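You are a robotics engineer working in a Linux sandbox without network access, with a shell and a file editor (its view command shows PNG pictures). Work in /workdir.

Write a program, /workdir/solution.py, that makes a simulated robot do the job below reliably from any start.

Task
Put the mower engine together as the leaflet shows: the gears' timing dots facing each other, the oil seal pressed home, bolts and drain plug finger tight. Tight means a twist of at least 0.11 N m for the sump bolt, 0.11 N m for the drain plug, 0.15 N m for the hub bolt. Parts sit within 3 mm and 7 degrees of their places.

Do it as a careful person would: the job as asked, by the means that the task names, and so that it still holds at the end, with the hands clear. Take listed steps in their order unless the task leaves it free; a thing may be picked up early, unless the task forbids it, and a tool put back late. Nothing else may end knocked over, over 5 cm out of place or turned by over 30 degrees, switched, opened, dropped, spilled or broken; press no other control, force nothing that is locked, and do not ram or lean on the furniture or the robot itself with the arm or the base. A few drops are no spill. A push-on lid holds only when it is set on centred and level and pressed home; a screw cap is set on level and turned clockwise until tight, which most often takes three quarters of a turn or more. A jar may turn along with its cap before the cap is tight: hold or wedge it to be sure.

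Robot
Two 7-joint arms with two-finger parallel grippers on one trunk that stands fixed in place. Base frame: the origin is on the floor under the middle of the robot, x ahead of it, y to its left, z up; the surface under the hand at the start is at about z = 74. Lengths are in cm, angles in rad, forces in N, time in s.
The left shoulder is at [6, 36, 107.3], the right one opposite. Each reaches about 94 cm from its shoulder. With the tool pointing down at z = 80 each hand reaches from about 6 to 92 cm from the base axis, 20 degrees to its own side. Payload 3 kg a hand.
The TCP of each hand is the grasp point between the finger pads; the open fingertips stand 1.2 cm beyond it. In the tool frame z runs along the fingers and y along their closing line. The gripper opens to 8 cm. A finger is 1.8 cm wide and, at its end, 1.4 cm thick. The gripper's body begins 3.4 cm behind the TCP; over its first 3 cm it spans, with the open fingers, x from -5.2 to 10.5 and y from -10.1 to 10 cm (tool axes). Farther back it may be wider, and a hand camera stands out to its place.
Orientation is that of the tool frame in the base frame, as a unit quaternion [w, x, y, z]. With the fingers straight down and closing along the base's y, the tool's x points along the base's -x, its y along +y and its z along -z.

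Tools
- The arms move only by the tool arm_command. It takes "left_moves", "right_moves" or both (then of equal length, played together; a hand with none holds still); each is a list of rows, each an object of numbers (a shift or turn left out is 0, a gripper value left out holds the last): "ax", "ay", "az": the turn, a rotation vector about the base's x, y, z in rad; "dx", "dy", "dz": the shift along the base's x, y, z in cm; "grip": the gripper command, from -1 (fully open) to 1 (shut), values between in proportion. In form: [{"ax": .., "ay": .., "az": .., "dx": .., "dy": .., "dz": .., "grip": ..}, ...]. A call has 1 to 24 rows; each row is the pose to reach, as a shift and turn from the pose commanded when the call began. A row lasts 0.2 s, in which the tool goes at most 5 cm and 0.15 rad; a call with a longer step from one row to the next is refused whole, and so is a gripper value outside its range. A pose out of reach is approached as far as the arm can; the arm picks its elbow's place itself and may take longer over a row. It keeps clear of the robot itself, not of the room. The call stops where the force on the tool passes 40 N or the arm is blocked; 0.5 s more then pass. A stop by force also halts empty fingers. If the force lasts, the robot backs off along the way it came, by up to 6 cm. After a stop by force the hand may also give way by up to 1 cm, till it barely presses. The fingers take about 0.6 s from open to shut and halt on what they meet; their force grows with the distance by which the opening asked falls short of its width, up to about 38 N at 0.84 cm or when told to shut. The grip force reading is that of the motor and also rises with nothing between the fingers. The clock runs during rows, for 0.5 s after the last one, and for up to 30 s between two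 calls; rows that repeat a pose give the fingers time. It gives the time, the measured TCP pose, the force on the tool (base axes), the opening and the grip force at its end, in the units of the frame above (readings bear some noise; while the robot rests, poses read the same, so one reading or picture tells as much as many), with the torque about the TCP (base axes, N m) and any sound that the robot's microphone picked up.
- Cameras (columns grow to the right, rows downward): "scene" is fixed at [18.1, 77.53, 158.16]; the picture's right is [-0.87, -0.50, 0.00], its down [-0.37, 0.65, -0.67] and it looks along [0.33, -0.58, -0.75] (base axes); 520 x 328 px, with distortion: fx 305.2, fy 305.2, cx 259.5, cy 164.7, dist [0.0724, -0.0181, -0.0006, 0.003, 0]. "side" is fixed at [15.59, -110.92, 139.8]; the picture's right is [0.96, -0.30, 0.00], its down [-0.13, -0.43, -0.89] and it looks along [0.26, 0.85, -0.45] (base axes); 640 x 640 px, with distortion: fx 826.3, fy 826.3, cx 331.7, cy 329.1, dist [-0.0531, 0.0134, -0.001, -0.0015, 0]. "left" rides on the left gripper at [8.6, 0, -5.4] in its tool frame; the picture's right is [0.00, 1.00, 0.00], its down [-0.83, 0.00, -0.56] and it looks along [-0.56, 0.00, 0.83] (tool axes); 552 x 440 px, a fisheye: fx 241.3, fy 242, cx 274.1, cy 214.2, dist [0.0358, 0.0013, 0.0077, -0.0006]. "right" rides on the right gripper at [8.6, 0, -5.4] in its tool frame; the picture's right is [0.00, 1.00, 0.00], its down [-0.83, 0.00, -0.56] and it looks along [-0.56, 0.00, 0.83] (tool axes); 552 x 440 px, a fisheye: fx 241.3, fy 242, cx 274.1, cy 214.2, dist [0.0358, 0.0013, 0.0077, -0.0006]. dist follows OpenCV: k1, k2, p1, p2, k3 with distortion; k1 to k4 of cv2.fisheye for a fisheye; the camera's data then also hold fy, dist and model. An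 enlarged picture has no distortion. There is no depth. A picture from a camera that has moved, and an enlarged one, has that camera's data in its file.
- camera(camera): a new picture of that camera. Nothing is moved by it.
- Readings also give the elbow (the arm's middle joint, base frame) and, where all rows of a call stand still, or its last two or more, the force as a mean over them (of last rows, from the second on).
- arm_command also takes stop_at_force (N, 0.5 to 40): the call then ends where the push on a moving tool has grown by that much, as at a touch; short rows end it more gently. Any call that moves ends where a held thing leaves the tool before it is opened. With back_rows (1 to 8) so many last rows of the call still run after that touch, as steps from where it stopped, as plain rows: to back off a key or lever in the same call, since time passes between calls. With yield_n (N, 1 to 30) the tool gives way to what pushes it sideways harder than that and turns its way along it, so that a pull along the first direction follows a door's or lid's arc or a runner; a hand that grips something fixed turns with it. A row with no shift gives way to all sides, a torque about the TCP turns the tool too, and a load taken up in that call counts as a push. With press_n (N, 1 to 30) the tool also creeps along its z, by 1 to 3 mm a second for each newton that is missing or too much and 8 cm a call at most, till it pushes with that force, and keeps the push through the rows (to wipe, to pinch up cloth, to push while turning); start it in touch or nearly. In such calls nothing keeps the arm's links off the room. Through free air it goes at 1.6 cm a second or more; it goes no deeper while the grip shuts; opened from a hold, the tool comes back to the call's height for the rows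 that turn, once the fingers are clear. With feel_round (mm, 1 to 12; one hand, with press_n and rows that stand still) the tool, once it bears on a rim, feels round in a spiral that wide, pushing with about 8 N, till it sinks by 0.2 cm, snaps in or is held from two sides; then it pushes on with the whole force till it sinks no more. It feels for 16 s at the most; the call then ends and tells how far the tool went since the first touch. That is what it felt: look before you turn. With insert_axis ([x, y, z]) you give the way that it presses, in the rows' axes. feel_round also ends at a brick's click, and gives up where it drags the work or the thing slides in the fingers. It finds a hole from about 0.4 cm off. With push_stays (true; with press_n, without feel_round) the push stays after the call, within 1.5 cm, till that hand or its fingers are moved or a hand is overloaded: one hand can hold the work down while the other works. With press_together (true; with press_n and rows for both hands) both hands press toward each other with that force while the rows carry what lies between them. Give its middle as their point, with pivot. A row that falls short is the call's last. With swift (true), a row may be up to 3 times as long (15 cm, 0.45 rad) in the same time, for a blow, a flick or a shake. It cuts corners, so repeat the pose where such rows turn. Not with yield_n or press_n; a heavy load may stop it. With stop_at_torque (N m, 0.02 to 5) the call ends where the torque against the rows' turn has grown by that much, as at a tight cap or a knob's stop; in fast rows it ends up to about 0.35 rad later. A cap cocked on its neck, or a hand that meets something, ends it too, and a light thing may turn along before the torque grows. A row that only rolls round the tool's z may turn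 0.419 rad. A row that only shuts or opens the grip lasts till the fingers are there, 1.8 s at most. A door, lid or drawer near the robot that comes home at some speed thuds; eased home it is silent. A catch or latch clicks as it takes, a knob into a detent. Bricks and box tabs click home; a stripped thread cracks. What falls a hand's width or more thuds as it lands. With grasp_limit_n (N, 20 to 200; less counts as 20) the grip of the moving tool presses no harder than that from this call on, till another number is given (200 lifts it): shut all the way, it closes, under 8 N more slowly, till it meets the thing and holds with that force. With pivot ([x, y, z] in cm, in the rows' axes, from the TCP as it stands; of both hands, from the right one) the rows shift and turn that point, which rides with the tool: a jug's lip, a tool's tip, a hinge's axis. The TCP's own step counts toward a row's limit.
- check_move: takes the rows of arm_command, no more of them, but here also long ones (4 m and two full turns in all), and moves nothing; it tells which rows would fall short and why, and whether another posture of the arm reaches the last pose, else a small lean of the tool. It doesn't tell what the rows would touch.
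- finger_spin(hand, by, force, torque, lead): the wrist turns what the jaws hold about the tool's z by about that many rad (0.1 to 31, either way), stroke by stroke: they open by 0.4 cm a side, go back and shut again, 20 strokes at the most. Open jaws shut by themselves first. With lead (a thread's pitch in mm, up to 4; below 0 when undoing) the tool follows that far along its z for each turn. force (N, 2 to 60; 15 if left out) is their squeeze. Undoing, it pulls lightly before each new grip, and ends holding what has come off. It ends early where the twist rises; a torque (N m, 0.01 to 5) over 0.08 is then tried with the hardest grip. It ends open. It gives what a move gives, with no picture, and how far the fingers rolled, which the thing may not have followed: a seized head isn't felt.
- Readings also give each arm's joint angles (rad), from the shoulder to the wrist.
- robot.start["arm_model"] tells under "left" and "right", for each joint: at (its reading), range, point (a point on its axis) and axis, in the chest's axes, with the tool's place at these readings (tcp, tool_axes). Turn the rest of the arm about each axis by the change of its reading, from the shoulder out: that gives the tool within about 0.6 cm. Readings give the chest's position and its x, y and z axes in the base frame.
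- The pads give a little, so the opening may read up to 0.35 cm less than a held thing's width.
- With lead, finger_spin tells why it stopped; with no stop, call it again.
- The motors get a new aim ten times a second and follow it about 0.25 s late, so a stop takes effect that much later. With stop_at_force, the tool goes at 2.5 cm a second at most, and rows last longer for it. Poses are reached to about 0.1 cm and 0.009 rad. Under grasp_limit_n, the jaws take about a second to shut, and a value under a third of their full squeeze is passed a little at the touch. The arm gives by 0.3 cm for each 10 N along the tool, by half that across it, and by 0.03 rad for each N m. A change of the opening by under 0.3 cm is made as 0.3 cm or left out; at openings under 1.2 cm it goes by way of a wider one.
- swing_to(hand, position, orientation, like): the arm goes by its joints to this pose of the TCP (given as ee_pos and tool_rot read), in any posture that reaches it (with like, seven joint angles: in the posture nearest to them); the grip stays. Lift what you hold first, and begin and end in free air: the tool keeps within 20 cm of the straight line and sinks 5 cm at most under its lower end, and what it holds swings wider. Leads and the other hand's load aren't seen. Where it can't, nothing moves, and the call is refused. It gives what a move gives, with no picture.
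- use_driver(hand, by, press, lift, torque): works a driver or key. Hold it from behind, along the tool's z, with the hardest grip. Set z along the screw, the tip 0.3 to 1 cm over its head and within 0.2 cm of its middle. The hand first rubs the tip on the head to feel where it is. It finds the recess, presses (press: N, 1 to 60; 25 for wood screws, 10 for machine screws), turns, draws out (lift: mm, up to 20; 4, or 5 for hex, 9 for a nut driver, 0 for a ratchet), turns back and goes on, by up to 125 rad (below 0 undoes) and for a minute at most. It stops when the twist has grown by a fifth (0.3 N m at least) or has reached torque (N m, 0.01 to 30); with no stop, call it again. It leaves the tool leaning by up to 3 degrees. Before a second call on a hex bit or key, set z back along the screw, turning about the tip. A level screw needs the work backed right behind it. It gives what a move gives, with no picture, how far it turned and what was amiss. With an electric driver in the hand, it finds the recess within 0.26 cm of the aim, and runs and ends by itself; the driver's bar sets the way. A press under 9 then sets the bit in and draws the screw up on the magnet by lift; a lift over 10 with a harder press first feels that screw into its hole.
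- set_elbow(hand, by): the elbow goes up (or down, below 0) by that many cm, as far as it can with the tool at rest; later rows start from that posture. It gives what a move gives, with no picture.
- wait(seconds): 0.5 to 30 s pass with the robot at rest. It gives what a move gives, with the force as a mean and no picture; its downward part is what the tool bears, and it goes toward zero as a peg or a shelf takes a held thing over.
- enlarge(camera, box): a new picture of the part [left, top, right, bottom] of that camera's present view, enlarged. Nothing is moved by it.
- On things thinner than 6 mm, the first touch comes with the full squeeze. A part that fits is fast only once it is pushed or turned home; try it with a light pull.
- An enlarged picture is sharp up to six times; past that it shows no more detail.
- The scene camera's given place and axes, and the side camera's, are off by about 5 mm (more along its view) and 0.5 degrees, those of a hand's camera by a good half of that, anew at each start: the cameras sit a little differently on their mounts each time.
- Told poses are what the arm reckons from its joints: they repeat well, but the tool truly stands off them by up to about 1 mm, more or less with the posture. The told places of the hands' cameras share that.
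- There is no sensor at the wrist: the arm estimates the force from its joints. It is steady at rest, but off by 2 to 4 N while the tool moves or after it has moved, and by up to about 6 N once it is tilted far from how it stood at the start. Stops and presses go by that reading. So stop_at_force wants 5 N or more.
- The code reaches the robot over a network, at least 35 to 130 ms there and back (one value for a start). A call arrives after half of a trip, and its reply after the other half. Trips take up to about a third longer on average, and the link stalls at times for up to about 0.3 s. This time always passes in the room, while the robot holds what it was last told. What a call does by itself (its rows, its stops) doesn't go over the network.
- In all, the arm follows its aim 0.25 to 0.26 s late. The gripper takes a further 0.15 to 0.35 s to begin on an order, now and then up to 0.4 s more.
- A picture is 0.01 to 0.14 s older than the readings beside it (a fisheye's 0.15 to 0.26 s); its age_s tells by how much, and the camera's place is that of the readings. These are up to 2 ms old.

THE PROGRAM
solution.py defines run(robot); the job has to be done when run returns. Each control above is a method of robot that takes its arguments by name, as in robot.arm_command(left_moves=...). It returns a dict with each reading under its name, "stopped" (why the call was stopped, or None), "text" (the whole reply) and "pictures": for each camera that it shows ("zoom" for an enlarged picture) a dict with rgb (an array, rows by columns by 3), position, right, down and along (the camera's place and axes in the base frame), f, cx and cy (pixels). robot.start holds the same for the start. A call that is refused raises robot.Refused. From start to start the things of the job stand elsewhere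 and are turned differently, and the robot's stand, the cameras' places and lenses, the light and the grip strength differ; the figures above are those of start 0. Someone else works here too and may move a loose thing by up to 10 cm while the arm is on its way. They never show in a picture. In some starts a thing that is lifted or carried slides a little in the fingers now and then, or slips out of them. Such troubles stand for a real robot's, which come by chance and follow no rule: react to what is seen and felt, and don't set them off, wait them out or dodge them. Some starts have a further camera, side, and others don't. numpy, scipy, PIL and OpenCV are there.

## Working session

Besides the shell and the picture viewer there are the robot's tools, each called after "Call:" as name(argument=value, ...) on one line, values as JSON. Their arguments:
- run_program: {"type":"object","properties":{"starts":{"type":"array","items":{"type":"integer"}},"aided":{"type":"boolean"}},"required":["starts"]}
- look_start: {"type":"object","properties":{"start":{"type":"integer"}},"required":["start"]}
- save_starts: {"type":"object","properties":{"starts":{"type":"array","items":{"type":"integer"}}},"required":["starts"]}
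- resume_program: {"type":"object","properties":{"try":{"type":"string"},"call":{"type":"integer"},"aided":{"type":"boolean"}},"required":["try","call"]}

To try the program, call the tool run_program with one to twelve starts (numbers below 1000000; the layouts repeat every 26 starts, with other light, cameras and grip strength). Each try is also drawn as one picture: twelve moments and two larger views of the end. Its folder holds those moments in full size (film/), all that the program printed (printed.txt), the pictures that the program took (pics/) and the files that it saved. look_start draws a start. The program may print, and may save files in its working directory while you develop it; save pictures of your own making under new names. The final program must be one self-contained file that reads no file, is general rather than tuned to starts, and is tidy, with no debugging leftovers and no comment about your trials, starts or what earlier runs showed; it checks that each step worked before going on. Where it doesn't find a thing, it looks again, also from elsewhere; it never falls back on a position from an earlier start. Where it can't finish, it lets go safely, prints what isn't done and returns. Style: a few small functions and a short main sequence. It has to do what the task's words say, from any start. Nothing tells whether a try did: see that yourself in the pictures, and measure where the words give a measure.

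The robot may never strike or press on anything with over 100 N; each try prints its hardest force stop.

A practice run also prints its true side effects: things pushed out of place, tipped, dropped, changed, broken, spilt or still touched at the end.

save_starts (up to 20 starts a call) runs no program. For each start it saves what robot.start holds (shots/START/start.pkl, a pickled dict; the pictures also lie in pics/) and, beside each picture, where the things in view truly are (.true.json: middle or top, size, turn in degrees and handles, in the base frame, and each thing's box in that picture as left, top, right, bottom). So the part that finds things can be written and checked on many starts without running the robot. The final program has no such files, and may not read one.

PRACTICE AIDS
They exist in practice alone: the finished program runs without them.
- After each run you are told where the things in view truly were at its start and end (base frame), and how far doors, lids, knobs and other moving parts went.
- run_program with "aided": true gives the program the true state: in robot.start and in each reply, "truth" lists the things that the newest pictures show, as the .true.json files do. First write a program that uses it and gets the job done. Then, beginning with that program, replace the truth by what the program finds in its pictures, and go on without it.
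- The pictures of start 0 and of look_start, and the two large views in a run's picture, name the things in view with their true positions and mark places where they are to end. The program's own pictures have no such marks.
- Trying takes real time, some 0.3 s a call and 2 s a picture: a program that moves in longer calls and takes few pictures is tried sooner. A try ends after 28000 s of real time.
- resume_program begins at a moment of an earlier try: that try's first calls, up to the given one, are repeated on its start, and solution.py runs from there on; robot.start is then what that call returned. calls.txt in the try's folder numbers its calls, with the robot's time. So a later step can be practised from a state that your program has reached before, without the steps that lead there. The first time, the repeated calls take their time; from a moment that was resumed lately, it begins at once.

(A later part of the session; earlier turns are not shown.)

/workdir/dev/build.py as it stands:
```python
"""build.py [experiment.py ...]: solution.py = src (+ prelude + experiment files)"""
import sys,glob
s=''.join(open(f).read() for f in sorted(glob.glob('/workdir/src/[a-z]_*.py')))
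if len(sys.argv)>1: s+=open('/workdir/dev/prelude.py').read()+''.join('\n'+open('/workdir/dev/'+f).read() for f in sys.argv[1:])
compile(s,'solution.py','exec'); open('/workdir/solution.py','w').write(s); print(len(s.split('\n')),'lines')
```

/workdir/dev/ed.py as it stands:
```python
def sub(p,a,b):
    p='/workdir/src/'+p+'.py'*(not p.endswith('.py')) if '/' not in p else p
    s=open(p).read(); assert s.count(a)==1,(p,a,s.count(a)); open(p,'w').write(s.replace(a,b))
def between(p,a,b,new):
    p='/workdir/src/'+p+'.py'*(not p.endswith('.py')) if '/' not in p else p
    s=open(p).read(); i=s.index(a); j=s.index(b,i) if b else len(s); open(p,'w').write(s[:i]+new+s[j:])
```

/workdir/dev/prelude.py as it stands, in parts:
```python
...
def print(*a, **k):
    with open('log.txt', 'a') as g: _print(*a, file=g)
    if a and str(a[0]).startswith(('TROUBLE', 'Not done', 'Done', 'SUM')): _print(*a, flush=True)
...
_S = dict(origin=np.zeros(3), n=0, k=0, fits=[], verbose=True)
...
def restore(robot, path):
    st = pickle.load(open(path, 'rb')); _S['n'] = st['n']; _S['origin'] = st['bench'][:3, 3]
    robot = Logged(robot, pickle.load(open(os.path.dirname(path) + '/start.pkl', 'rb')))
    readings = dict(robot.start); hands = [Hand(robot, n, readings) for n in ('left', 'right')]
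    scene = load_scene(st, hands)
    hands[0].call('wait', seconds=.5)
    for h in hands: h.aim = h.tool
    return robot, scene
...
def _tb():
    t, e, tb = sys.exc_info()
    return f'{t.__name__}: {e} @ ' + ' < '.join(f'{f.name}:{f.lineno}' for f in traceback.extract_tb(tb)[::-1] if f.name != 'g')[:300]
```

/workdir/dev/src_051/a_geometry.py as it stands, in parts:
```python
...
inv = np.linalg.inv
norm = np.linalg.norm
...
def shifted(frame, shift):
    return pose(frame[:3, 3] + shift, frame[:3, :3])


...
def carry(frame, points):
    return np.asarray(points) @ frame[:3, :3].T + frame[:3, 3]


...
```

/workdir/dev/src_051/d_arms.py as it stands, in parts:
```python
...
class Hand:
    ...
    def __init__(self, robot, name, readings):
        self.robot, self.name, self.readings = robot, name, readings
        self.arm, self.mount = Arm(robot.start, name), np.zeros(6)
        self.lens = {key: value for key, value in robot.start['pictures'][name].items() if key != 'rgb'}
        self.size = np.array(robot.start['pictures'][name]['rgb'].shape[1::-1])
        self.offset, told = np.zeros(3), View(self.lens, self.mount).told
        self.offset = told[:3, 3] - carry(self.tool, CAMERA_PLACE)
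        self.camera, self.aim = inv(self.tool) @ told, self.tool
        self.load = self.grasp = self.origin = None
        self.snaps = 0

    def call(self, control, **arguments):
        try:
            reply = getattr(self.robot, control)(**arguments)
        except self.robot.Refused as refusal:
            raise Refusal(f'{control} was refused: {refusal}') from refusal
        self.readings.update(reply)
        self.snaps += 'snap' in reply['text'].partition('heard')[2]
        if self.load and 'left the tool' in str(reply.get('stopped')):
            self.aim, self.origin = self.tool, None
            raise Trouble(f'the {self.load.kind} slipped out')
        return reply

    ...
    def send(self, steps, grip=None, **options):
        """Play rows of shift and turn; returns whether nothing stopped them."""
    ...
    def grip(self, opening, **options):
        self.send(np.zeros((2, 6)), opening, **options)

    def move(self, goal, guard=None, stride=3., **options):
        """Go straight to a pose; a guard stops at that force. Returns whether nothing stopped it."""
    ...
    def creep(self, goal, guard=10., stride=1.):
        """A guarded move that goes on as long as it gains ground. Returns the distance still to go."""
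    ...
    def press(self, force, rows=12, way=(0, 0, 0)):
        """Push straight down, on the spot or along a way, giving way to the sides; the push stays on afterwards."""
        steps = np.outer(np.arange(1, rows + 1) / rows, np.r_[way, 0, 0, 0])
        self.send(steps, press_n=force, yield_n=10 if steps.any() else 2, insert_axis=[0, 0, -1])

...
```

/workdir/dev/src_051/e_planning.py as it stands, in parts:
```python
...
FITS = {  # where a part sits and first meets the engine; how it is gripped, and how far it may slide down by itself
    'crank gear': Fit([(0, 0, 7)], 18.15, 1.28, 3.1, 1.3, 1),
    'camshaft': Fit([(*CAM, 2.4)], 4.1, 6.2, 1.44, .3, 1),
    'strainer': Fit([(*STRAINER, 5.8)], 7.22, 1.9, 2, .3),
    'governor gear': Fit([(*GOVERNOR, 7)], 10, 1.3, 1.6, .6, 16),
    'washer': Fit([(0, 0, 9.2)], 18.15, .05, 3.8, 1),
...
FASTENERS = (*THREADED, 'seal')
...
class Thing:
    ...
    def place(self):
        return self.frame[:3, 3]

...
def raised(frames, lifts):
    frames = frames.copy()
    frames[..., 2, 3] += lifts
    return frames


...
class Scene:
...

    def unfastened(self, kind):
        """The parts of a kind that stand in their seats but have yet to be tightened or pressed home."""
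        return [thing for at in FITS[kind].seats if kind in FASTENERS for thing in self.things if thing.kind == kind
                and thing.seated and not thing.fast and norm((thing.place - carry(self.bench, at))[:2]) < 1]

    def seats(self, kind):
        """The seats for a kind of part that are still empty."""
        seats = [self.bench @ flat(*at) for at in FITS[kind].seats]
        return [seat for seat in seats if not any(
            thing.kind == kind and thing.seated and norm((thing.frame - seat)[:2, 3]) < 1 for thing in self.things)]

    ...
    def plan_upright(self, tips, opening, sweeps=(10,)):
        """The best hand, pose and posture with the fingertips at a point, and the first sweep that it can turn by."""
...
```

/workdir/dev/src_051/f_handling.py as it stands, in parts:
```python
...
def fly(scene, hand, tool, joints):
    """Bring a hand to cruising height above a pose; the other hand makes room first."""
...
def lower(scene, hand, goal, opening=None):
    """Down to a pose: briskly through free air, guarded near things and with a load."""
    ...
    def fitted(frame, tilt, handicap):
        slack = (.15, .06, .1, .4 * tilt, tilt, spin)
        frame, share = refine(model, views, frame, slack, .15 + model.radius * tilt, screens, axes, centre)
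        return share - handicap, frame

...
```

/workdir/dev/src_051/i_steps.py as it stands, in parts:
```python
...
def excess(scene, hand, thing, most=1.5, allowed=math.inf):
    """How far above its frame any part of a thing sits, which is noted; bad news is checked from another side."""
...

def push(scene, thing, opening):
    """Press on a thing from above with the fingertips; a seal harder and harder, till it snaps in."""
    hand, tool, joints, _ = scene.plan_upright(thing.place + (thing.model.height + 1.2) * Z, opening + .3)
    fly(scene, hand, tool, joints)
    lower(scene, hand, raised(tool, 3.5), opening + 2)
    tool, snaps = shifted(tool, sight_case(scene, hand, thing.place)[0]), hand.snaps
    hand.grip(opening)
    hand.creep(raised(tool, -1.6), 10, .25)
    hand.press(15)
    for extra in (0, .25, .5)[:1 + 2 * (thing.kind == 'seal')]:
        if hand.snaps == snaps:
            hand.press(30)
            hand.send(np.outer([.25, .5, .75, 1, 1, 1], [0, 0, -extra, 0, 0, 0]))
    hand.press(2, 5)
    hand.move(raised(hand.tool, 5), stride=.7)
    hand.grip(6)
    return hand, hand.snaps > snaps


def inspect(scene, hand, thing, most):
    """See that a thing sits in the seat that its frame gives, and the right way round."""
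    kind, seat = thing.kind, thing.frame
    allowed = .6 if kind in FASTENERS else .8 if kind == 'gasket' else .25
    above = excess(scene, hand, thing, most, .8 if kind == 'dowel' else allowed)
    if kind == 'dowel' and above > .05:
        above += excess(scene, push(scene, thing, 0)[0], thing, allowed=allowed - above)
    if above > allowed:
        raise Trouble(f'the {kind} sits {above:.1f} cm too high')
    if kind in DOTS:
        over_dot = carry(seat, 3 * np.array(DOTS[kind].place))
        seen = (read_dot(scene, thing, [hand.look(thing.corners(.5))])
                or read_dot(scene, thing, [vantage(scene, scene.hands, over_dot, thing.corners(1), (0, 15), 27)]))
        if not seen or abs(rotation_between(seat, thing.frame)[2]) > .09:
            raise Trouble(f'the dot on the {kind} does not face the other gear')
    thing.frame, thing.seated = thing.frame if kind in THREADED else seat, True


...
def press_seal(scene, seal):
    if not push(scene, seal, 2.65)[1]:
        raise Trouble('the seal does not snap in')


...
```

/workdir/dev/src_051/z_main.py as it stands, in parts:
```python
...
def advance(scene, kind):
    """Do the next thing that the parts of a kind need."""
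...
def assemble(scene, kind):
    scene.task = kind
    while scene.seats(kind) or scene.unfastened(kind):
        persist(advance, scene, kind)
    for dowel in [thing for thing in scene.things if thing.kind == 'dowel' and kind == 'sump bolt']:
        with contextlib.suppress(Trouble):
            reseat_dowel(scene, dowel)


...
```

```bash
cd /workdir && grep -n -E '^(>> (approach|pick|shift|nudge|insert|install)|Trouble|GAUGE gasket|EXAMINE)' runs/051_start52/log.txt | grep -i -E 'gasket|Trouble' | cut -c1-220; echo; grep -n -E '^(>> (approach|pick|shift|nudge|insert|install)|Trouble|GAUGE gasket|EXAMINE)' runs/051_start66/log.txt | grep -i -E 'gasket|Trouble|hub@' | cut -c1-220
```

```text
384:>> install 322 t702 gasket
385:>> approach 322 t702 gasket@[9.8, -28.9, 1.3] right cost 6.0 w0.87 o1.77 to [0.0, -0.0, 8.7]/0
394:>> pick 331 t723 gasket@[9.7, -29.0, 1.3] right cost 6.0 w0.87 o1.77 to [0.0, -0.0, 8.7]/0
418:GAUGE gasket 1.09 z 9.09 share 0.96
425:GAUGE gasket 1.09 z 9.09 share 0.91
426:Trouble: the gasket sits 1.6 cm too high.
465:>> install 393 t867 gasket
466:>> approach 393 t867 gasket@[0.0, 0.1, 9.2] left cost 8.3 w0.87 o1.77 to [0.0, -0.0, 8.7]/0
475:>> pick 401 t886 gasket@[0.1, -0.0, 9.1] left cost 8.3 w0.87 o1.77 to [0.0, -0.0, 8.7]/0
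502:GAUGE gasket 0.76 z 8.76 share 0.85
509:GAUGE gasket 0.69 z 8.69 share 0.80
510:Trouble: the gasket sits 1.3 cm too high.
561:>> install 470 t1032 gasket
568:GAUGE gasket 0.78 z 8.78 share 0.78
575:GAUGE gasket 0.80 z 8.80 share 0.82
576:>> approach 480 t1048 gasket@[0.0, 0.1, 8.8] left cost 11.2 w0.87 o1.77 to [0.0, -0.0, 8.8]/0
585:>> pick 488 t1062 gasket@[0.0, 0.0, 8.8] left cost 11.2 w0.87 o1.77 to [0.0, -0.0, 8.8]/0
593:Trouble: the gasket slipped out.
641:>> install 539 t1186 gasket
648:GAUGE gasket 0.73 z 8.73 share 0.78
655:GAUGE gasket 0.75 z 8.75 share 0.79
656:>> approach 549 t1198 gasket@[-0.1, 0.2, 8.1] left cost 12.9 wNone o7.5 to [1.6, -2.4, 8.0]/0
664:>> nudge 556 t1222 gasket@[-0.0, 0.0, 8.1] left cost 12.9 wNone o7.5 to [1.6, -2.4, 8.0]/0
675:EXAMINE 568 gasket@[1.4, -2.0, 8.1] -> gasket@[-0.2, -0.0, 8.9] score 0.81 halo 0.04 
676:>> approach 568 t1242 gasket@[-0.2, -0.0, 8.9] left cost 11.0 w0.87 o1.77 to [0.0, 0.0, 8.7]/0
685:>> pick 577 t1258 gasket@[-0.1, -0.1, 9.0] left cost 11.0 w0.87 o1.77 to [0.0, 0.0, 8.7]/0
710:Trouble: the gasket slipped out.
769:EXAMINE 653 gasket@[-1.8, 1.7, 9.2] -> gasket@[-0.6, -0.0, 8.9] score 0.82 halo 0.03 
772:>> install 653 t1421 gasket
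773:>> approach 653 t1421 gasket@[-0.6, -0.0, 8.9] right cost 11.5 w0.87 o1.77 to [0.0, 0.0, 8.7]/0
782:>> pick 661 t1444 gasket@[-0.5, 0.0, 9.0] right cost 11.5 w0.87 o1.77 to [0.0, 0.0, 8.7]/0
787:Trouble: the fingers missed the gasket.
844:>> install 711 t1560 gasket
845:>> approach 711 t1560 gasket@[-1.0, 0.0, 8.1] left cost 10.7 wNone o7.5 to [-1.7, -3.4, 8.0]/0
854:>> nudge 719 t1583 gasket@[-0.9, -0.0, 8.1] left cost 10.7 wNone o7.5 to [-1.7, -3.4, 8.0]/0
865:EXAMINE 731 gasket@[-1.5, -2.5, 8.1] -> gasket@[-1.0, 0.0, 8.0] score 0.81 halo 0.03 buried
866:Trouble: the gasket is not where it was pushed.
905:>> install 769 t1699 gasket
906:>> approach 769 t1699 gasket@[-1.0, 0.1, 8.1] right cost 10.7 wNone o7.5 to [-1.4, -2.9, 8.1]/0
916:>> nudge 778 t1733 gasket@[-0.9, 0.1, 8.1] right cost 10.7 wNone o7.5 to [-1.4, -2.9, 8.1]/0
927:EXAMINE 790 gasket@[-1.3, -2.4, 8.1] -> gasket@[-1.0, 0.1, 8.1] score 0.83 halo 0.05 
928:>> approach 790 t1754 gasket@[-1.0, 0.1, 8.1] right cost 11.2 wNone o0 to [-1.3, -3.3, 8.1]/0
937:>> nudge 799 t1784 gasket@[-0.9, -0.0, 8.2] right cost 11.2 wNone o0 to [-1.3, -3.3, 8.1]/0
948:EXAMINE 811 gasket@[-1.2, -2.5, 8.2] -> gasket@[-0.1, 0.3, 0.7] score 0.23 halo 0.20 buried
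949:Trouble: the gasket is not where it was pushed.
993:>> install 852 t1908 gasket
994:>> approach 852 t1908 gasket@[-0.9, -0.0, 8.0] right cost 10.9 wNone o7.5 to [-1.8, -2.5, 7.5]/0
1003:>> nudge 860 t1937 gasket@[-0.9, -0.0, 8.2] right cost 10.9 wNone o7.5 to [-1.8, -2.5, 7.5]/0
1015:EXAMINE 873 gasket@[-1.7, -2.4, 8.2] -> gasket@[-1.1, 0.0, 8.1] score 0.82 halo 0.04 
1016:>> approach 873 t1960 gasket@[-1.1, 0.0, 8.1] left cost 10.6 wNone o7.5 to [-1.2, -2.5, 7.6]/0
1025:>> nudge 882 t1986 gasket@[-1.1, -0.1, 8.1] left cost 10.6 wNone o7.5 to [-1.2, -2.5, 7.6]/0
1037:EXAMINE 895 gasket@[-1.2, -2.6, 8.1] -> gasket@[-1.6, -0.0, 8.5] score 0.80 halo 0.05 
1038:>> approach 895 t2009 gasket@[-1.6, -0.0, 8.5] left cost 9.0 w0.87 o1.77 to [0.0, -0.0, 8.7]/0
1047:>> pick 904 t2025 gasket@[-1.5, 0.0, 8.5] left cost 9.0 w0.87 o1.77 to [0.0, -0.0, 8.7]/0
1071:GAUGE gasket 0.02 z 8.02 share 0.64

438:>> install 362 t748 gasket
439:>> approach 362 t748 gasket@[9.7, -29.1, 1.2] right cost 6.3 w0.87 o1.77 to [0.0, 0.0, 8.7]/0
448:>> pick 371 t766 gasket@[9.7, -29.0, 1.3] right cost 6.3 w0.87 o1.77 to [0.0, 0.0, 8.7]/0
472:GAUGE gasket 0.50 z 8.50 share 0.95
479:GAUGE gasket 0.36 z 8.36 share 0.84
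480:Trouble: the gasket sits 1.3 cm too high.
508:>> install 430 t868 gasket
514:GAUGE gasket 0.55 z 8.55 share 0.86
521:GAUGE gasket 0.51 z 8.51 share 0.86
522:>> approach 439 t908 gasket@[0.1, -0.0, 8.6] right cost 8.4 w0.87 o1.77 to [0.0, 0.0, 8.7]/0
532:>> pick 448 t928 gasket@[0.2, 0.0, 8.6] right cost 8.4 w0.87 o1.77 to [0.0, 0.0, 8.7]/0
552:GAUGE gasket -0.14 z 7.86 share 0.89
1462:Trouble: the hub is not in sight.
1510:EXAMINE 1229 hub@[0.0, 0.0, 15.2] -> hub@[3.3, -5.1, 21.1]/54 score 0.21 halo 0.00 
1517:EXAMINE 1237 hub@[34.6, 31.6, 1.8] -> hub@[36.5, 30.7, 1.6] score 0.72 halo 0.00 
1521:>> approach 1237 t2530 hub@[36.5, 30.7, 1.6] left cost 3.4 w5.2 o6.1000000000000005 to [0.0, 0.0, 15.7]/0
1530:>> pick 1245 t2548 hub@[36.6, 30.7, 1.5] left cost 3.4 w5.2 o6.1000000000000005 to [0.0, 0.0, 15.7]/0
```

```bash
cd /workdir && sed -n 384,426p runs/051_start52/log.txt | cut -c1-210; echo ....; sed -n 448,480p runs/051_start66/log.txt | cut -c1-210
```

```text
>> install 322 t702 gasket
>> approach 322 t702 gasket@[9.8, -28.9, 1.3] right cost 6.0 w0.87 o1.77 to [0.0, -0.0, 8.7]/0
   323 t710 arm_c r 10x[0.0, 0.0, 22.28, 0.0, 0.0, 0.0]  -> [-1.99, -6.38, 33.98] side 45 tilt 0.5 F[-1.0, -2.1, -0.9] M[0.48, -0.04, 0.0] o1.81 g0.0 w3
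   324 t714 swing r   -> [14.79, -25.6, 33.94] side -83 tilt 30.1 F[-0.4, -1.2, -0.4] M[0.24, -0.06, -0.08] o1.81 g0.2 dq 0.05 q [0.372, 0.312, -0.021, 1.66, -0.522, 1.328, -1.18] w2
   325 t716 arm_c r 2x[0.0, 0.0, 0.0, 0.0, 0.0, 0.0] g8.0  -> [14.8, -25.61, 33.96] side -83 tilt 30.1 F[-0.4, -1.3, -0.3] M[0.3, -0.08, -0.04] o7.97 g0.1 w1
   327 t718 arm_c r 8x[0.0, 0.02, -20.66, 0.0, 0.0, 0.0]  -> [14.81, -25.67, 13.3] side -83 tilt 30.1 F[-1.0, -2.1, -1.6] M[0.35, -0.18, 0.1] o7.97 g0.1 w1
  fit_0328_087_gasket share 0.74 at [  9.678 -28.971   1.242] yaw -0.0 axis [0. 0. 1.] moved [0.045 0.086 0.039] turned [0.    0.    0.451]
   329 t720 arm_c r 3x[-0.06, -0.04, -2.35, 0.0, 0.0, -0.0]  -> [14.73, -25.72, 10.95] side -83 tilt 30.1 F[1.2, -1.7, -0.3] M[0.24, -0.09, -0.16] o7.97 g0.2 w1
   330 t723 arm_c r 8x[0.0, 0.0, -5.12, 0.0, -0.0, -0.0] {'stop_at_force': 10.0} -> [14.72, -25.71, 5.82] side -83 tilt 30.1 F[-0.9, -2.3, 0.8] M[0.5, -0.21, 0.06] o7.97 g0.0 w1
  fit_0331_088_gasket share 0.73 at [  9.675 -28.969   1.25 ] yaw -0.0 axis [0. 0. 1.] moved [-0.034  0.002  0.008] turned [0.    0.    0.221]
>> pick 331 t723 gasket@[9.7, -29.0, 1.3] right cost 6.0 w0.87 o1.77 to [0.0, -0.0, 8.7]/0
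   332 t725 arm_c r 2x[0.0, 0.0, 0.0, 0.0, 0.0, 0.0] g1.8  -> [14.72, -25.71, 5.83] side -83 tilt 30.1 F[-1.0, -2.3, 0.8] M[0.49, -0.24, 0.04] o1.81 g0.0 w1
   333 t728 arm_c r 9x[-0.01, -0.0, -3.49, 0.0, 0.0, -0.0] {'stop_at_force': 10.0} -> [14.7, -25.68, 2.36] side -83 tilt 30.1 F[1.9, -2.3, 1.6] M[0.43, 0.09, -0.13] o1.81 g0.1 w1
   334 t729 arm_c r 2x[0.0, 0.0, 0.0, 0.0, 0.0, 0.0] g0.0 {'grasp_limit_n': 20} -> [14.69, -25.68, 2.36] side -83 tilt 30.1 F[1.9, -2.3, 1.6] M[0.4, 0.09, -0.14] o0.71 g24.6 w2
>> insert 334 t729 right cost 6.0 w0.87 o1.77 to [0.0, -0.0, 8.7]/0
   335 t733 arm_c r 8x[0.0, 0.0, 5.78, 0.0, 0.0, 0.0] {'stop_at_force': 30} -> [14.69, -25.68, 8.13] side -83 tilt 30.1 F[1.1, -1.9, -1.8] M[0.23, 0.01, -0.12] o0.71 g25.0 w3
  fit_0336_089_gasket share 0.17 at [  9.742 -28.949   7.14 ] yaw 0.5 axis [-0.001 -0.001  1.   ] moved [-0.009  0.01   0.03 ] turned [-0.001 -0.001  0.483]
  fit_0336_090_gasket share 0.30 at [  9.872 -29.188   6.973] yaw 2.8 axis [ 0.029 -0.07   0.997] moved [ 0.12  -0.229 -0.136] turned [3.957 1.64  2.797]
  fit_0336_091_gasket share 0.87 at [  9.825 -29.796   6.997] yaw 7.9 axis [ 0.011 -0.003  1.   ] moved [-0.337 -0.183 -0.162] turned [0.094 0.68  0.228]
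   337 t739 arm_c r 6x[-0.32, 7.37, 7.38, -0.01, -0.02, -0.05] {'stop_at_force': 16} -> [14.37, -18.28, 15.51] side -86 tilt 30.5 F[-1.6, -2.4, -1.8] M[0.33, -0.33, 0.03] o0.71 g24.8 w7
   338 t744 arm_c r 6x[-1.64, 7.24, 7.77, -0.0, -0.01, -0.04] {'stop_at_force': 16} -> [12.71, -11.03, 23.25] side -88 tilt 30.8 F[0.1, -3.3, -0.2] M[0.5, -0.12, -0.04] o0.71 g24.1 w6
   339 t748 arm_c r 5x[-2.95, 7.24, 0.0, 0.0, 0.0, -0.03] {'stop_at_force': 16} -> [9.81, -3.8, 23.27] side -90 tilt 30.4 F[0.8, -3.4, -1.3] M[0.37, -0.15, -0.13] o0.71 g23.8 w5
   340 t753 arm_c r 5x[-4.43, 7.24, -0.02, 0.0, 0.01, -0.02] {'stop_at_force': 16} -> [5.35, 3.37, 23.29] side -91 tilt 30.3 F[2.1, -1.9, -1.5] M[0.28, 0.05, -0.19] o0.71 g24.6 w5
   341 t759 arm_c r 15x[0.0, 0.0, -12.12, 0.0, -0.0, -0.0] {'stop_at_force': 10.0} -> [5.36, 3.37, 11.11] side -91 tilt 30.3 F[1.3, -2.0, 3.2] M[0.45, 0.01, -0.02] o0.71 g24.4 w6
  fit_0342_092_gasket share 0.83 at [-0.114  0.032  9.901] yaw -0.4 axis [-0.001  0.     1.   ] moved [-0.032 -0.023 -0.033] turned [ 0.    -0.    -0.461]
  fit_0342_093_gasket share 0.84 at [-0.113  0.04   9.917] yaw -0.4 axis [-0.003  0.001  1.   ] moved [-0.031 -0.015 -0.018] turned [-0.065 -0.131 -0.412]
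  fit_0344_094_case share 0.87 at [0.023 0.006 0.032] yaw -0.0 axis [0. 0. 1.] moved [0.023 0.006 0.032] turned [0. 0. 0.]
   345 t761 arm_c r 3x[0.09, -0.03, -0.33, 0.0, 0.0, 0.01] {'stop_at_force': 16} -> [5.47, 3.38, 10.81] side -90 tilt 30.3 F[1.5, -1.7, 2.2] M[0.44, -0.04, -0.2] o0.71 g24.6 w2
   346 t763 arm_c r 6x[0.0, 0.0, -0.92, 0.0, 0.0, 0.0] {'stop_at_force': 10} -> [5.46, 3.41, 9.98] side -90 tilt 30.3 F[2.2, -1.8, 4.2] M[0.53, 0.07, -0.14] o0.71 g23.8 w2
   347 t764 arm_c r 2x[0.0, 0.0, 0.0, 0.0, 0.0, 0.0] g1.7  -> [5.47, 3.42, 9.87] side -90 tilt 30.3 F[1.5, -1.3, 1.4] M[0.39, 0.09, -0.14] o1.72 g0.0 w1
   348 t766 arm_c r 7x[-0.0, 0.05, 2.46, -0.0, 0.0, 0.0]  -> [5.47, 3.42, 12.34] side -90 tilt 30.3 F[0.9, -1.1, -0.9] M[0.26, -0.13, -0.11] o1.72 g0.0 w1
>> gauge 348 t766  gasket@[0.0, 0.0, 8.1] 2.18
  fit_0350_095_case share 0.80 at [0.02  0.012 0.012] yaw -0.0 axis [0. 0. 1.] moved [0.02  0.012 0.012] turned [0. 0. 0.]
  fit_0350_096_gasket share 0.96 at [0.059 0.017 9.102] yaw 0.2 axis [0.053 0.001 0.999] moved [ 0.039  0.085 -0.01 ] turned [-0.06   1.342  0.179]
GAUGE gasket 1.09 z 9.09 share 0.96
   351 t770 arm_c r 10x[0.0, 0.0, 21.66, 0.0, 0.0, 0.0]  -> [5.49, 3.41, 34.05] side -90 tilt 30.2 F[1.2, -0.5, 0.6] M[0.24, -0.02, -0.29] o1.72 g0.0 w2
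   352 t772 swing r   -> [-3.74, -2.19, 34.03] side -150 tilt 0.1 F[0.8, -0.3, -0.4] M[0.1, 0.05, 0.02] o1.72 g0.0 dq 0.01 q [0.686, 0.049, 0.017, 1.984, -0.003, 1.108, 0.18] w1
   353 t774 arm_c r 5x[0.0, 0.0, -7.0, 0.0, 0.0, 0.0] g8.0  -> [-3.84, -2.18, 26.97] side -150 tilt 0.2 F[0.8, 0.0, -1.5] M[0.02, 0.03, 0.04] o7.99 g0.0 w1
>> gauge 353 t774  gasket@[0.0, 0.0, 8.1] 2.18
  fit_0355_097_case share 0.76 at [ 0.042  0.003 -0.01 ] yaw -0.0 axis [0. 0. 1.] moved [ 0.042  0.003 -0.01 ] turned [0. 0. 0.]
  fit_0355_098_gasket share 0.91 at [0.044 0.009 9.082] yaw 0.1 axis [0.05  0.013 0.999] moved [-0.078 -0.075  0.192] turned [-0.721  1.131  0.143]
GAUGE gasket 1.09 z 9.09 share 0.91
Trouble: the gasket sits 1.6 cm too high.
....
>> pick 371 t766 gasket@[9.7, -29.0, 1.3] right cost 6.3 w0.87 o1.77 to [0.0, 0.0, 8.7]/0
   372 t768 arm_c r 2x[0.0, 0.0, 0.0, 0.0, 0.0, 0.0] g1.8  -> [14.75, -25.74, 5.84] side -83 tilt 30.1 F[-0.5, 0.7, 0.5] M[-0.11, 0.15, 0.24] o1.73 g0.0 w1
   373 t770 arm_c r 9x[0.01, 0.0, -3.48, 0.0, -0.0, -0.0] {'stop_at_force': 10.0} -> [14.71, -25.74, 2.38] side -83 tilt 30.1 F[-1.2, 1.3, 1.1] M[-0.15, -0.13, 0.43] o1.73 g0.1 w1
   374 t772 arm_c r 2x[0.0, 0.0, 0.0, 0.0, 0.0, 0.0] g0.0 {'grasp_limit_n': 20} -> [14.7, -25.74, 2.37] side -83 tilt 30.1 F[-1.2, 1.3, 1.1] M[-0.15, -0.14, 0.44] o0.68 g25.1 w2
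>> insert 374 t772 right cost 6.3 w0.87 o1.77 to [0.0, 0.0, 8.7]/0
   375 t775 arm_c r 8x[0.0, 0.0, 5.69, 0.0, 0.0, 0.0] {'stop_at_force': 30} -> [14.69, -25.79, 8.08] side -83 tilt 30.1 F[-1.1, 0.8, -1.3] M[-0.31, -0.05, -0.06] o0.68 g25.1 w3
  fit_0376_107_gasket share 0.24 at [  9.609 -29.06    6.882] yaw -0.8 axis [-0.003 -0.     1.   ] moved [-0.048  0.071 -0.064] turned [ 0.002  0.    -0.794]
  fit_0376_108_gasket share 0.38 at [  9.892 -29.465   6.925] yaw 4.2 axis [ 0.025 -0.049  0.999] moved [ 0.235 -0.334 -0.021] turned [2.816 1.468 4.098]
  fit_0376_109_gasket share 0.92 at [  9.809 -29.769   6.93 ] yaw 7.6 axis [0.01  0.001 1.   ] moved [-0.264 -0.015 -0.167] turned [-0.07   0.743  2.45 ]
   377 t782 arm_c r 6x[-0.64, 7.16, 7.28, 0.0, -0.01, -0.04] {'stop_at_force': 16} -> [14.1, -18.56, 15.33] side -85 tilt 29.9 F[-0.8, 0.0, -0.8] M[-0.09, -0.11, -0.02] o0.68 g25.4 w6
   378 t787 arm_c r 6x[-1.68, 7.3, 7.89, 0.0, -0.01, -0.03] {'stop_at_force': 16} -> [12.39, -11.29, 23.24] side -87 tilt 29.9 F[-0.4, 0.9, -1.5] M[-0.13, -0.09, -0.08] o0.68 g24.9 w5
   379 t791 arm_c r 5x[-2.84, 7.3, 0.08, 0.0, -0.0, -0.03] {'stop_at_force': 16} -> [9.55, -4.04, 23.3] side -89 tilt 29.9 F[0.0, 0.9, -0.4] M[-0.16, -0.13, 0.16] o0.68 g25.2 w4
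   380 t795 arm_c r 5x[-4.22, 7.3, 0.0, -0.0, 0.0, -0.03] {'stop_at_force': 16} -> [5.34, 3.29, 23.3] side -90 tilt 29.9 F[-0.1, 1.1, 0.5] M[-0.12, -0.14, 0.11] o0.68 g24.6 w4
   381 t801 arm_c r 15x[0.0, 0.0, -12.11, -0.0, 0.0, -0.0] {'stop_at_force': 10.0} -> [5.35, 3.31, 11.2] side -90 tilt 29.9 F[-1.3, 0.5, -0.6] M[-0.12, -0.12, 0.19] o0.68 g24.9 w6
  fit_0382_110_gasket share 0.90 at [-0.065  0.005  9.886] yaw -0.0 axis [-0.003 -0.003  1.   ] moved [-0.068  0.004 -0.086] turned [ 0.001  0.001 -0.213]
  fit_0382_111_gasket share 0.92 at [-0.071  0.014  9.932] yaw 0.1 axis [-0.01  -0.004  1.   ] moved [-0.074  0.013 -0.04 ] turned [ 0.08  -0.405 -0.124]
  fit_0384_112_case share 0.83 at [0.068 0.042 0.083] yaw -0.0 axis [0. 0. 1.] moved [ 0.068 -0.038 -0.037] turned [0. 0. 0.]
   385 t803 arm_c r 3x[0.11, 0.04, -0.23, -0.0, 0.0, 0.0] {'stop_at_force': 16} -> [5.42, 3.33, 11.0] side -90 tilt 29.9 F[-1.1, 0.7, -0.8] M[-0.23, -0.11, 0.25] o0.68 g24.8 w1
   386 t804 arm_c r 6x[0.0, 0.0, -0.92, -0.0, -0.0, 0.0] {'stop_at_force': 10} -> [5.43, 3.34, 10.08] side -90 tilt 29.9 F[-1.0, 0.7, -0.9] M[-0.22, -0.06, 0.23] o0.68 g25.4 w2
   387 t806 arm_c r 2x[0.0, 0.0, 0.0, 0.0, 0.0, 0.0] g1.7  -> [5.44, 3.33, 10.11] side -90 tilt 30.0 F[-1.4, 1.1, -0.8] M[-0.28, -0.12, 0.23] o1.69 g0.1 w1
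   388 t808 arm_c r 8x[-0.05, -0.02, 2.56, 0.0, 0.0, 0.0]  -> [5.4, 3.34, 12.64] side -90 tilt 30.0 F[-0.4, 0.9, 0.4] M[-0.31, 0.04, -0.04] o1.69 g0.1 w1
>> gauge 388 t808  gasket@[0.0, 0.0, 8.1] 2.18
  fit_0390_113_case share 0.61 at [0.076 0.026 0.059] yaw -0.0 axis [0. 0. 1.] moved [-0.004  0.026 -0.061] turned [0. 0. 0.]
  fit_0390_114_gasket share 0.95 at [ 0.199 -0.006  8.555] yaw -0.8 axis [ 0.017 -0.065  0.998] moved [ 0.043 -0.032 -0.104] turned [ 1.998  0.994 -0.863]
GAUGE gasket 0.50 z 8.50 share 0.95
   391 t812 arm_c r 10x[0.0, 0.0, 21.34, 0.0, 0.0, 0.0]  -> [5.37, 3.3, 33.95] side -90 tilt 30.0 F[-0.2, 0.9, -0.2] M[-0.12, -0.01, -0.05] o1.69 g0.1 w2
   392 t814 swing r   -> [-0.5, 14.67, 33.99] side -150 tilt 14.9 F[-0.5, 0.6, -0.9] M[0.08, 0.01, 0.04] o1.69 g0.1 dq 0.08 q [0.552, 0.23, 0.073, 1.705, 0.009, 1.466, 0.098] w1
   393 t815 arm_c r 5x[0.0, 0.0, -7.0, 0.0, 0.0, 0.0] g8.0  -> [-0.49, 14.67, 26.96] side -150 tilt 15.1 F[-1.4, -0.5, -0.7] M[-0.01, -0.11, 0.11] o7.99 g0.1 w1
>> gauge 393 t815  gasket@[0.0, 0.0, 8.1] 2.18
  fit_0395_115_case share 0.53 at [ 0.118 -0.021  0.11 ] yaw -0.0 axis [0. 0. 1.] moved [ 0.038 -0.021 -0.01 ] turned [0. 0. 0.]
  fit_0395_116_gasket share 0.84 at [ 0.209 -0.07   8.468] yaw -0.6 axis [ 0.013 -0.077  0.997] moved [0.011 0.031 0.058] turned [-0.752  0.782 -0.627]
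GAUGE gasket 0.36 z 8.36 share 0.84
Trouble: the gasket sits 1.3 cm too high.
```

```bash
cd /workdir && for d in runs/04[3-9]_* runs/051_*; do [ -f $d/log.txt ] && echo "$(basename $d) $(grep -E '^GAUGE gasket' $d/log.txt | awk '{printf "%s/%s ", $3,$7}') | $(grep -E '^>> pick.*gasket' $d/log.txt | head -1 | awk '{print $8,$10}')"; done; grep -n -i "gasket\|DOWEL_HOLES\|^RIM\|^CASE\b" src/b_models.py
```

```text
043_start0  | right 6.3
043_start12  | 
043_start5 0.05/0.94  | right 6.9
043_start9 -0.21/0.94  | right 6.8
044_start1  | right 3.4
044_start3  | right 6.6
044_start4  | right 4.1
044_start6  | right 5.2
044_start7  | right 3.9
044_start8  | right 3.3
045_start26  | 
045_start27 0.02/0.93  | right 5.6
045_start28  | 
045_start29 -0.02/0.86  | left 6.5
045_start30  | 
045_start31 -0.06/0.92  | left 6.1
045_start32 -0.16/0.91  | right 6.6
045_start33  | 
045_start34  | 
045_start35  | 
045_start36  | 
045_start37  | 
046_start10 0.04/0.92  | right 5.3
046_start11 0.01/0.92  | right 6.1
046_start28 0.04/0.91  | right 7.1
046_start29 -0.06/0.84  | left 6.5
046_start30  | 
046_start38 0.02/0.89  | right 6.8
046_start8 0.02/0.94  | right 5.3
047_start13 0.11/0.71  | right 5.7
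047_start14 -0.14/0.93  | right 5.9
047_start15  | 
047_start16 -0.12/0.93  | left 6.3
047_start17 -0.01/0.93  | right 6.1
047_start18 0.06/0.91  | right 5.4
047_start19 -0.04/0.93  | left 6.2
048_start20 0.00/0.94  | right 6.0
048_start21 0.01/0.92  | left 6.4
048_start22 0.01/0.93  | right 6.3
048_start23 0.03/0.83  | right 7.8
048_start24 0.12/0.89  | right 9.0
048_start25 -0.05/0.87  | right 6.4
048_start43 0.01/0.92  | right 6.2
049_start39 -0.15/0.93  | right 6.0
049_start40 0.03/0.91  | right 6.1
049_start41 0.00/0.88  | left 6.4
049_start42 0.03/0.92  | left 6.2
049_start44 0.05/0.92  | right 8.0
049_start45 0.02/0.93  | left 6.4
049_start59 0.00/0.93  | right 6.1
051_start52 1.09/0.96 1.09/0.91 0.76/0.85 0.69/0.80 0.78/0.78 0.80/0.82 0.73/0.78 0.75/0.79 0.02/0.64  | right 6.0
051_start53 -0.02/0.95  | right 7.3
051_start55 0.17/0.91  | right 7.6
051_start57 -0.02/0.91  | left 6.6
051_start64 0.05/0.91  | right 7.6
051_start66 0.50/0.95 0.36/0.84 0.55/0.86 0.51/0.86 -0.14/0.89  | right 6.3
051_start85 -0.00/0.93  | right 6.3
7:DOWEL_HOLES = [(-1.924, -6.307), (-.872, 11.05)]
23:CASE = Model([Prism(wall(), 0, 8, .78, seen='top'), *ears(BOLT_HOLES, .985, 8, .435), *ears(DOWEL_HOLES, .985, 8, .53),
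54:    'gasket': Model([Prism(wall(.04), 0, .12, .87, seen='top'), *ears(BOLT_HOLES, 1.02, .12, .43),
55:                     *ears(DOWEL_HOLES, 1.02, .12, .5)], .25),
57:                    *ears(BOLT_HOLES, .985, 2.96, .453), *ears(DOWEL_HOLES, .985, 1.06, .537),
```

```bash
cd /workdir && cat dev/z1.py; ls runs/051_start52/*.pkl | head -20; grep -n "def restore" -A25 dev/prelude.py; grep -n "for name in\|_wrap\|traced" dev/prelude.py | head
```

```text
def run(robot):
    robot, scene = restore(robot, '/workdir/runs/049_start59/state_0083.pkl')
    try:
        scene.task = 'cover'; persist(advance, scene, 'cover')
        scene.task = 'sump bolt'
        while scene.seats('sump bolt'): persist(advance, scene, 'sump bolt')
    except Exception: print('TROUBLE', _tb())
    print('SUM', _S['n'], [l.strip()[9:] for l in open('log.txt') if l.startswith('Trouble')])
runs/051_start52/start.pkl
runs/051_start52/state_0074.pkl
runs/051_start52/state_0107.pkl
runs/051_start52/state_0136.pkl
runs/051_start52/state_0164.pkl
runs/051_start52/state_0195.pkl
runs/051_start52/state_0223.pkl
runs/051_start52/state_0254.pkl
runs/051_start52/state_0288.pkl
runs/051_start52/state_0322.pkl
runs/051_start52/state_0393.pkl
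runs/051_start52/state_0470.pkl
runs/051_start52/state_0539.pkl
runs/051_start52/state_0653.pkl
runs/051_start52/state_0711.pkl
runs/051_start52/state_0769.pkl
runs/051_start52/state_0852.pkl
runs/051_start52/state_0922.pkl
runs/051_start52/state_0952.pkl
runs/051_start52/state_0982.pkl
78:def restore(robot, path):
79-    st = pickle.load(open(path, 'rb')); _S['n'] = st['n']; _S['origin'] = st['bench'][:3, 3]
80-    robot = Logged(robot, pickle.load(open(os.path.dirname(path) + '/start.pkl', 'rb')))
81-    readings = dict(robot.start); hands = [Hand(robot, n, readings) for n in ('left', 'right')]
82-    scene = load_scene(st, hands)
83-    hands[0].call('wait', seconds=.5)
84-    for h in hands: h.aim = h.tool
85-    return robot, scene
86-def _arg(a): return f'{a.kind}@{np.round(a.middle - _S["origin"], 1).tolist()}' + ('' if a.upright else f'/{np.degrees(tilt_of(a.frame)):.0f}') if isinstance(a, Thing) else a if isinstance(a, str) else f'{a.hand.name} cost {a.cost:.1f} w{a.width} o{a.opening} to {np.round(a.seat[:3,3]-_S["origin"],1).tolist()}/{np.degrees(tilt_of(a.seat)):.0f}' if isinstance(a, Plan) else f'{a:.2f}' if isinstance(a, float) else ''
87-def _trace(name, after=None):
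88-    f = globals()[name]
89-    def g(scene, *a, **k):
90-        print('>>', name, _S['n'], f't{_S.get("last", {}).get("t", 0):.0f}', *map(_arg, a)); r = f(scene, *a, **k)
91-        if after: after(scene, r, *a)
92-        return r
93-    globals()[name] = g
94-def _done(scene, r, *a):
95-    truth(scene.hands[0].robot, '' if not a else (a[0] if isinstance(a[0], str) else a[0].kind).split()[0]) if _S.get('aided') else 0
96-    checkpoint(scene, after=list(map(_arg, a)))
97-def _stock(scene, r, *a):
98-    print('STOCK', [_arg(t) for t in scene.things[2:] if not t.seated and t.kind != 'obstacle'], sum(t.kind == 'obstacle' for t in scene.things)); checkpoint(scene, after='stock')
99-_trace('install', _done); _trace('tighten', lambda scene, r, t: (setattr(t, 'fast', True), _done(scene, r, t))); _trace('press_seal', lambda scene, r, t: (setattr(t, 'fast', True), _done(scene, r, t))); _trace('take_stock', _stock)
100-_trace('gauge', lambda scene, r, hand, thing, *a: print(f'GAUGE {thing.kind} {r[0][2,3]-thing.place[2]:.2f} z {r[0][2,3]-scene.level:.2f} share {r[1]:.2f}'))
101-_trace('approach', lambda scene, r, *a: r or print('REPLAN'))
102-for _n in ('pick', 'insert', 'shift', 'nudge', 'set_down', 'push', 'withdraw', 'reseat_dowel'): _trace(_n)
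103-_twist = Hand.twist
```

```bash
cd /workdir && dev/e <<'EOF'
from ed import *
between('i_steps', 'def push(scene, thing, opening):', 'def inspect(', '''def touch(scene, thing, opening):
    """Set the fingertips on a thing from above; returns the hand."""
    hand, tool, joints, _ = scene.plan_upright(thing.place + (thing.model.height + 1.2) * Z, opening + .3)
    fly(scene, hand, tool, joints)
    lower(scene, hand, raised(tool, 3.5), opening + 2)
    tool, hand.snapped = shifted(tool, sight_case(scene, hand, thing.place)[0]), False
    hand.grip(opening)
    hand.creep(raised(tool, -1.6), 10, .25)
    return hand


def back_off(hand):
    hand.press(2, 5)
    hand.move(raised(hand.tool, 5), stride=.7)
    hand.grip(6)
    return hand


def push(scene, thing, opening):
    """Press on a thing from above; a seal harder and harder, till it snaps in. Returns the hand."""
    hand = touch(scene, thing, opening)
    hand.press(15)
    for extra in (0, .25, .5)[:1 + 2 * (thing.kind == 'seal')]:
        if not hand.snapped:
            hand.press(30)
            hand.send(np.outer([.25, .5, .75, 1, 1, 1], [0, 0, -extra, 0, 0, 0]))
    return back_off(hand)


def ease_over(scene, dowel):
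    """Rub the gasket round on top of a dowel till its hole slips over; returns the hand."""
    hand = touch(scene, dowel, 1.5)
    hand.send(np.zeros((2, 6)), press_n=8, feel_round=2.5, insert_axis=[0, 0, -1])
    return back_off(hand)


''')
sub('i_steps', '''        above += excess(scene, push(scene, thing, 0)[0], thing, allowed=allowed - above)
''', '''        above += excess(scene, push(scene, thing, 0), thing, allowed=allowed - above)
    if kind == 'gasket' and above > allowed:
        for dowel in scene.fitted('dowel'):
            if carry(thing.frame @ inv(seat), dowel.place)[2] > dowel.place[2] + .6:
                hand = ease_over(scene, dowel)
        thing.frame = seat
        above = excess(scene, hand, thing, most, allowed)
''')
sub('i_steps', "if not push(scene, seal, 2.65)[1]:", "if not push(scene, seal, 2.65).snapped:")
sub('d_arms', "        self.snaps = 0\n", "        self.snapped = False\n")
sub('d_arms', "self.snaps += 'snap'", "self.snapped |= 'snap'")
sub('e_planning', '''    def unfastened(self, kind):''', '''    def fitted(self, kind):
        return [thing for thing in self.things if thing.kind == kind and thing.seated]

    def unfastened(self, kind):''')
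sub('e_planning', '''        return [thing for at in FITS[kind].seats if kind in FASTENERS for thing in self.things if thing.kind == kind
                and thing.seated and not thing.fast and norm((thing.place - carry(self.bench, at))[:2]) < 1]''',
'''        return [thing for at in FITS[kind].seats if kind in FASTENERS for thing in self.fitted(kind)
                if not thing.fast and norm((thing.place - carry(self.bench, at))[:2]) < 1]''')
sub('e_planning', '''        return [seat for seat in seats if not any(
            thing.kind == kind and thing.seated and norm((thing.frame - seat)[:2, 3]) < 1 for thing in self.things)]''',
'''        return [seat for seat in seats if not any(norm((thing.frame - seat)[:2, 3]) < 1 for thing in self.fitted(kind))]''')
sub('z_main', '''    for dowel in [thing for thing in scene.things if thing.kind == 'dowel' and kind == 'sump bolt']:''',
'''    for dowel in scene.fitted('dowel') if kind == 'sump bolt' else []:''')
EOF
grep -n "snaps" src/*.py dev/prelude.py; sed -n '/def between/,$p' dev/ed.py; grep -n "def inspect" -B3 src/i_steps.py
cat > dev/z1.py <<'EOF'
def run(robot):
    global sight_case
    robot, scene = restore(robot, '/workdir/runs/051_start52/state_0322.pkl')
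    plain, first = sight_case, [True]
    def skewed(scene, hand, near):
        offset, views = plain(scene, hand, near)
        if hand.load and first:
            first.pop(); offset = offset + (.13, .05, 0)
        return offset, views
    sight_case = skewed
    try:
        scene.task = 'gasket'; advance(scene, 'gasket')
    except Exception: print('TROUBLE', _tb())
    print('SUM', _S['n'], [l.strip()[9:] for l in open('log.txt') if l.startswith('Trouble')])
EOF
python3 dev/build.py z1.py
```

```text
src/i_steps.py:238:    """Press on a thing from above; a seal harder and harder, till it snaps in. Returns the hand."""
def between(p,a,b,new):
    p='/workdir/src/'+p+'.py'*(not p.endswith('.py')) if '/' not in p else p
    s=open(p).read(); i=s.index(a); j=s.index(b,i) if b else len(s); open(p,'w').write(s[:i]+new+s[j:])
252-    return back_off(hand)
253-
254-
255:def inspect(scene, hand, thing, most):
2566 lines
```

Call:
resume_program(try="051_start52", call=322)

```text
start 52: the program ran to its end; ended at 768 s after 29 calls; force stops 0; side effects: none; picture: runs/052_start52/film.png
truly, at the start (base frame, cm): crank gear middle [74.5, 35.2, 75.1], turned -44.0 degrees; camshaft middle [45.2, 25.7, 78.0], turned 4.0 degrees; governor gear middle [70.9, 15.2, 75.1], turned 104.0 degrees; governor spool middle [64.6, 13.3, 74.7], turned 79.0 degrees; oil strainer middle [42.7, -25.3, 75.5], turned -86.0 degrees; thrust washer middle [39.5, -18.5, 75.5], turned -90.0 degrees; dowel pin middle [75.2, -19.3, 75.2], turned -74.0 degrees; dowel pin middle [38.4, -10.7, 75.2], turned 82.0 degrees; sump gasket middle [61.1, -23.8, 75.3], turned -90.0 degrees; sump cover middle [46.2, 45.4, 76.6], turned -100.0 degrees; drive pulley middle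 [73.2, 25.0, 74.9], turned 44.0 degrees; drive hub middle [55.9, 26.7, 75.6], turned -152.0 degrees; oil seal middle [70.3, -2.4, 74.4], turned -92.0 degrees; sump bolt middle [35.9, -24.2, 74.6], turned -108.0 degrees; sump bolt middle [35.1, -35.5, 74.6], turned -31.0 degrees; sump bolt middle [40.7, -7.6, 74.7], turned 27.0 degrees
truly, at the end (base frame, cm): crank gear middle [53.0, 2.8, 82.1], turned -90.0 degrees; camshaft middle [53.0, 8.2, 80.4], turned -89.0 degrees; governor gear middle [48.0, 6.9, 82.1], turned -71.0 degrees; governor spool middle [48.0, 6.9, 83.8], turned -161.0 degrees; oil strainer middle [47.6, 0.4, 81.3], turned -40.0 degrees; thrust washer middle [53.0, 2.8, 83.3], turned 0.0 degrees; dowel pin middle [51.1, -3.5, 82.1], turned 98.0 degrees; dowel pin middle [52.1, 13.9, 82.0], turned -22.0 degrees; sump gasket middle [51.4, 5.2, 82.1], turned -90.0 degrees; sump cover middle [46.2, 45.4, 76.6], turned -100.0 degrees; drive pulley middle [73.2, 25.0, 74.9], turned 44.0 degrees; drive hub middle [55.9, 26.7, 75.6], turned -152.0 degrees; oil seal middle [70.3, -2.4, 74.4], turned -92.0 degrees; sump bolt middle [35.9, -24.2, 74.6], turned -108.0 degrees; sump bolt middle [35.1, -35.5, 74.6], turned -31.0 degrees; sump bolt middle [40.7, -7.6, 74.7], turned 27.0 degrees
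SUM 351 []
```

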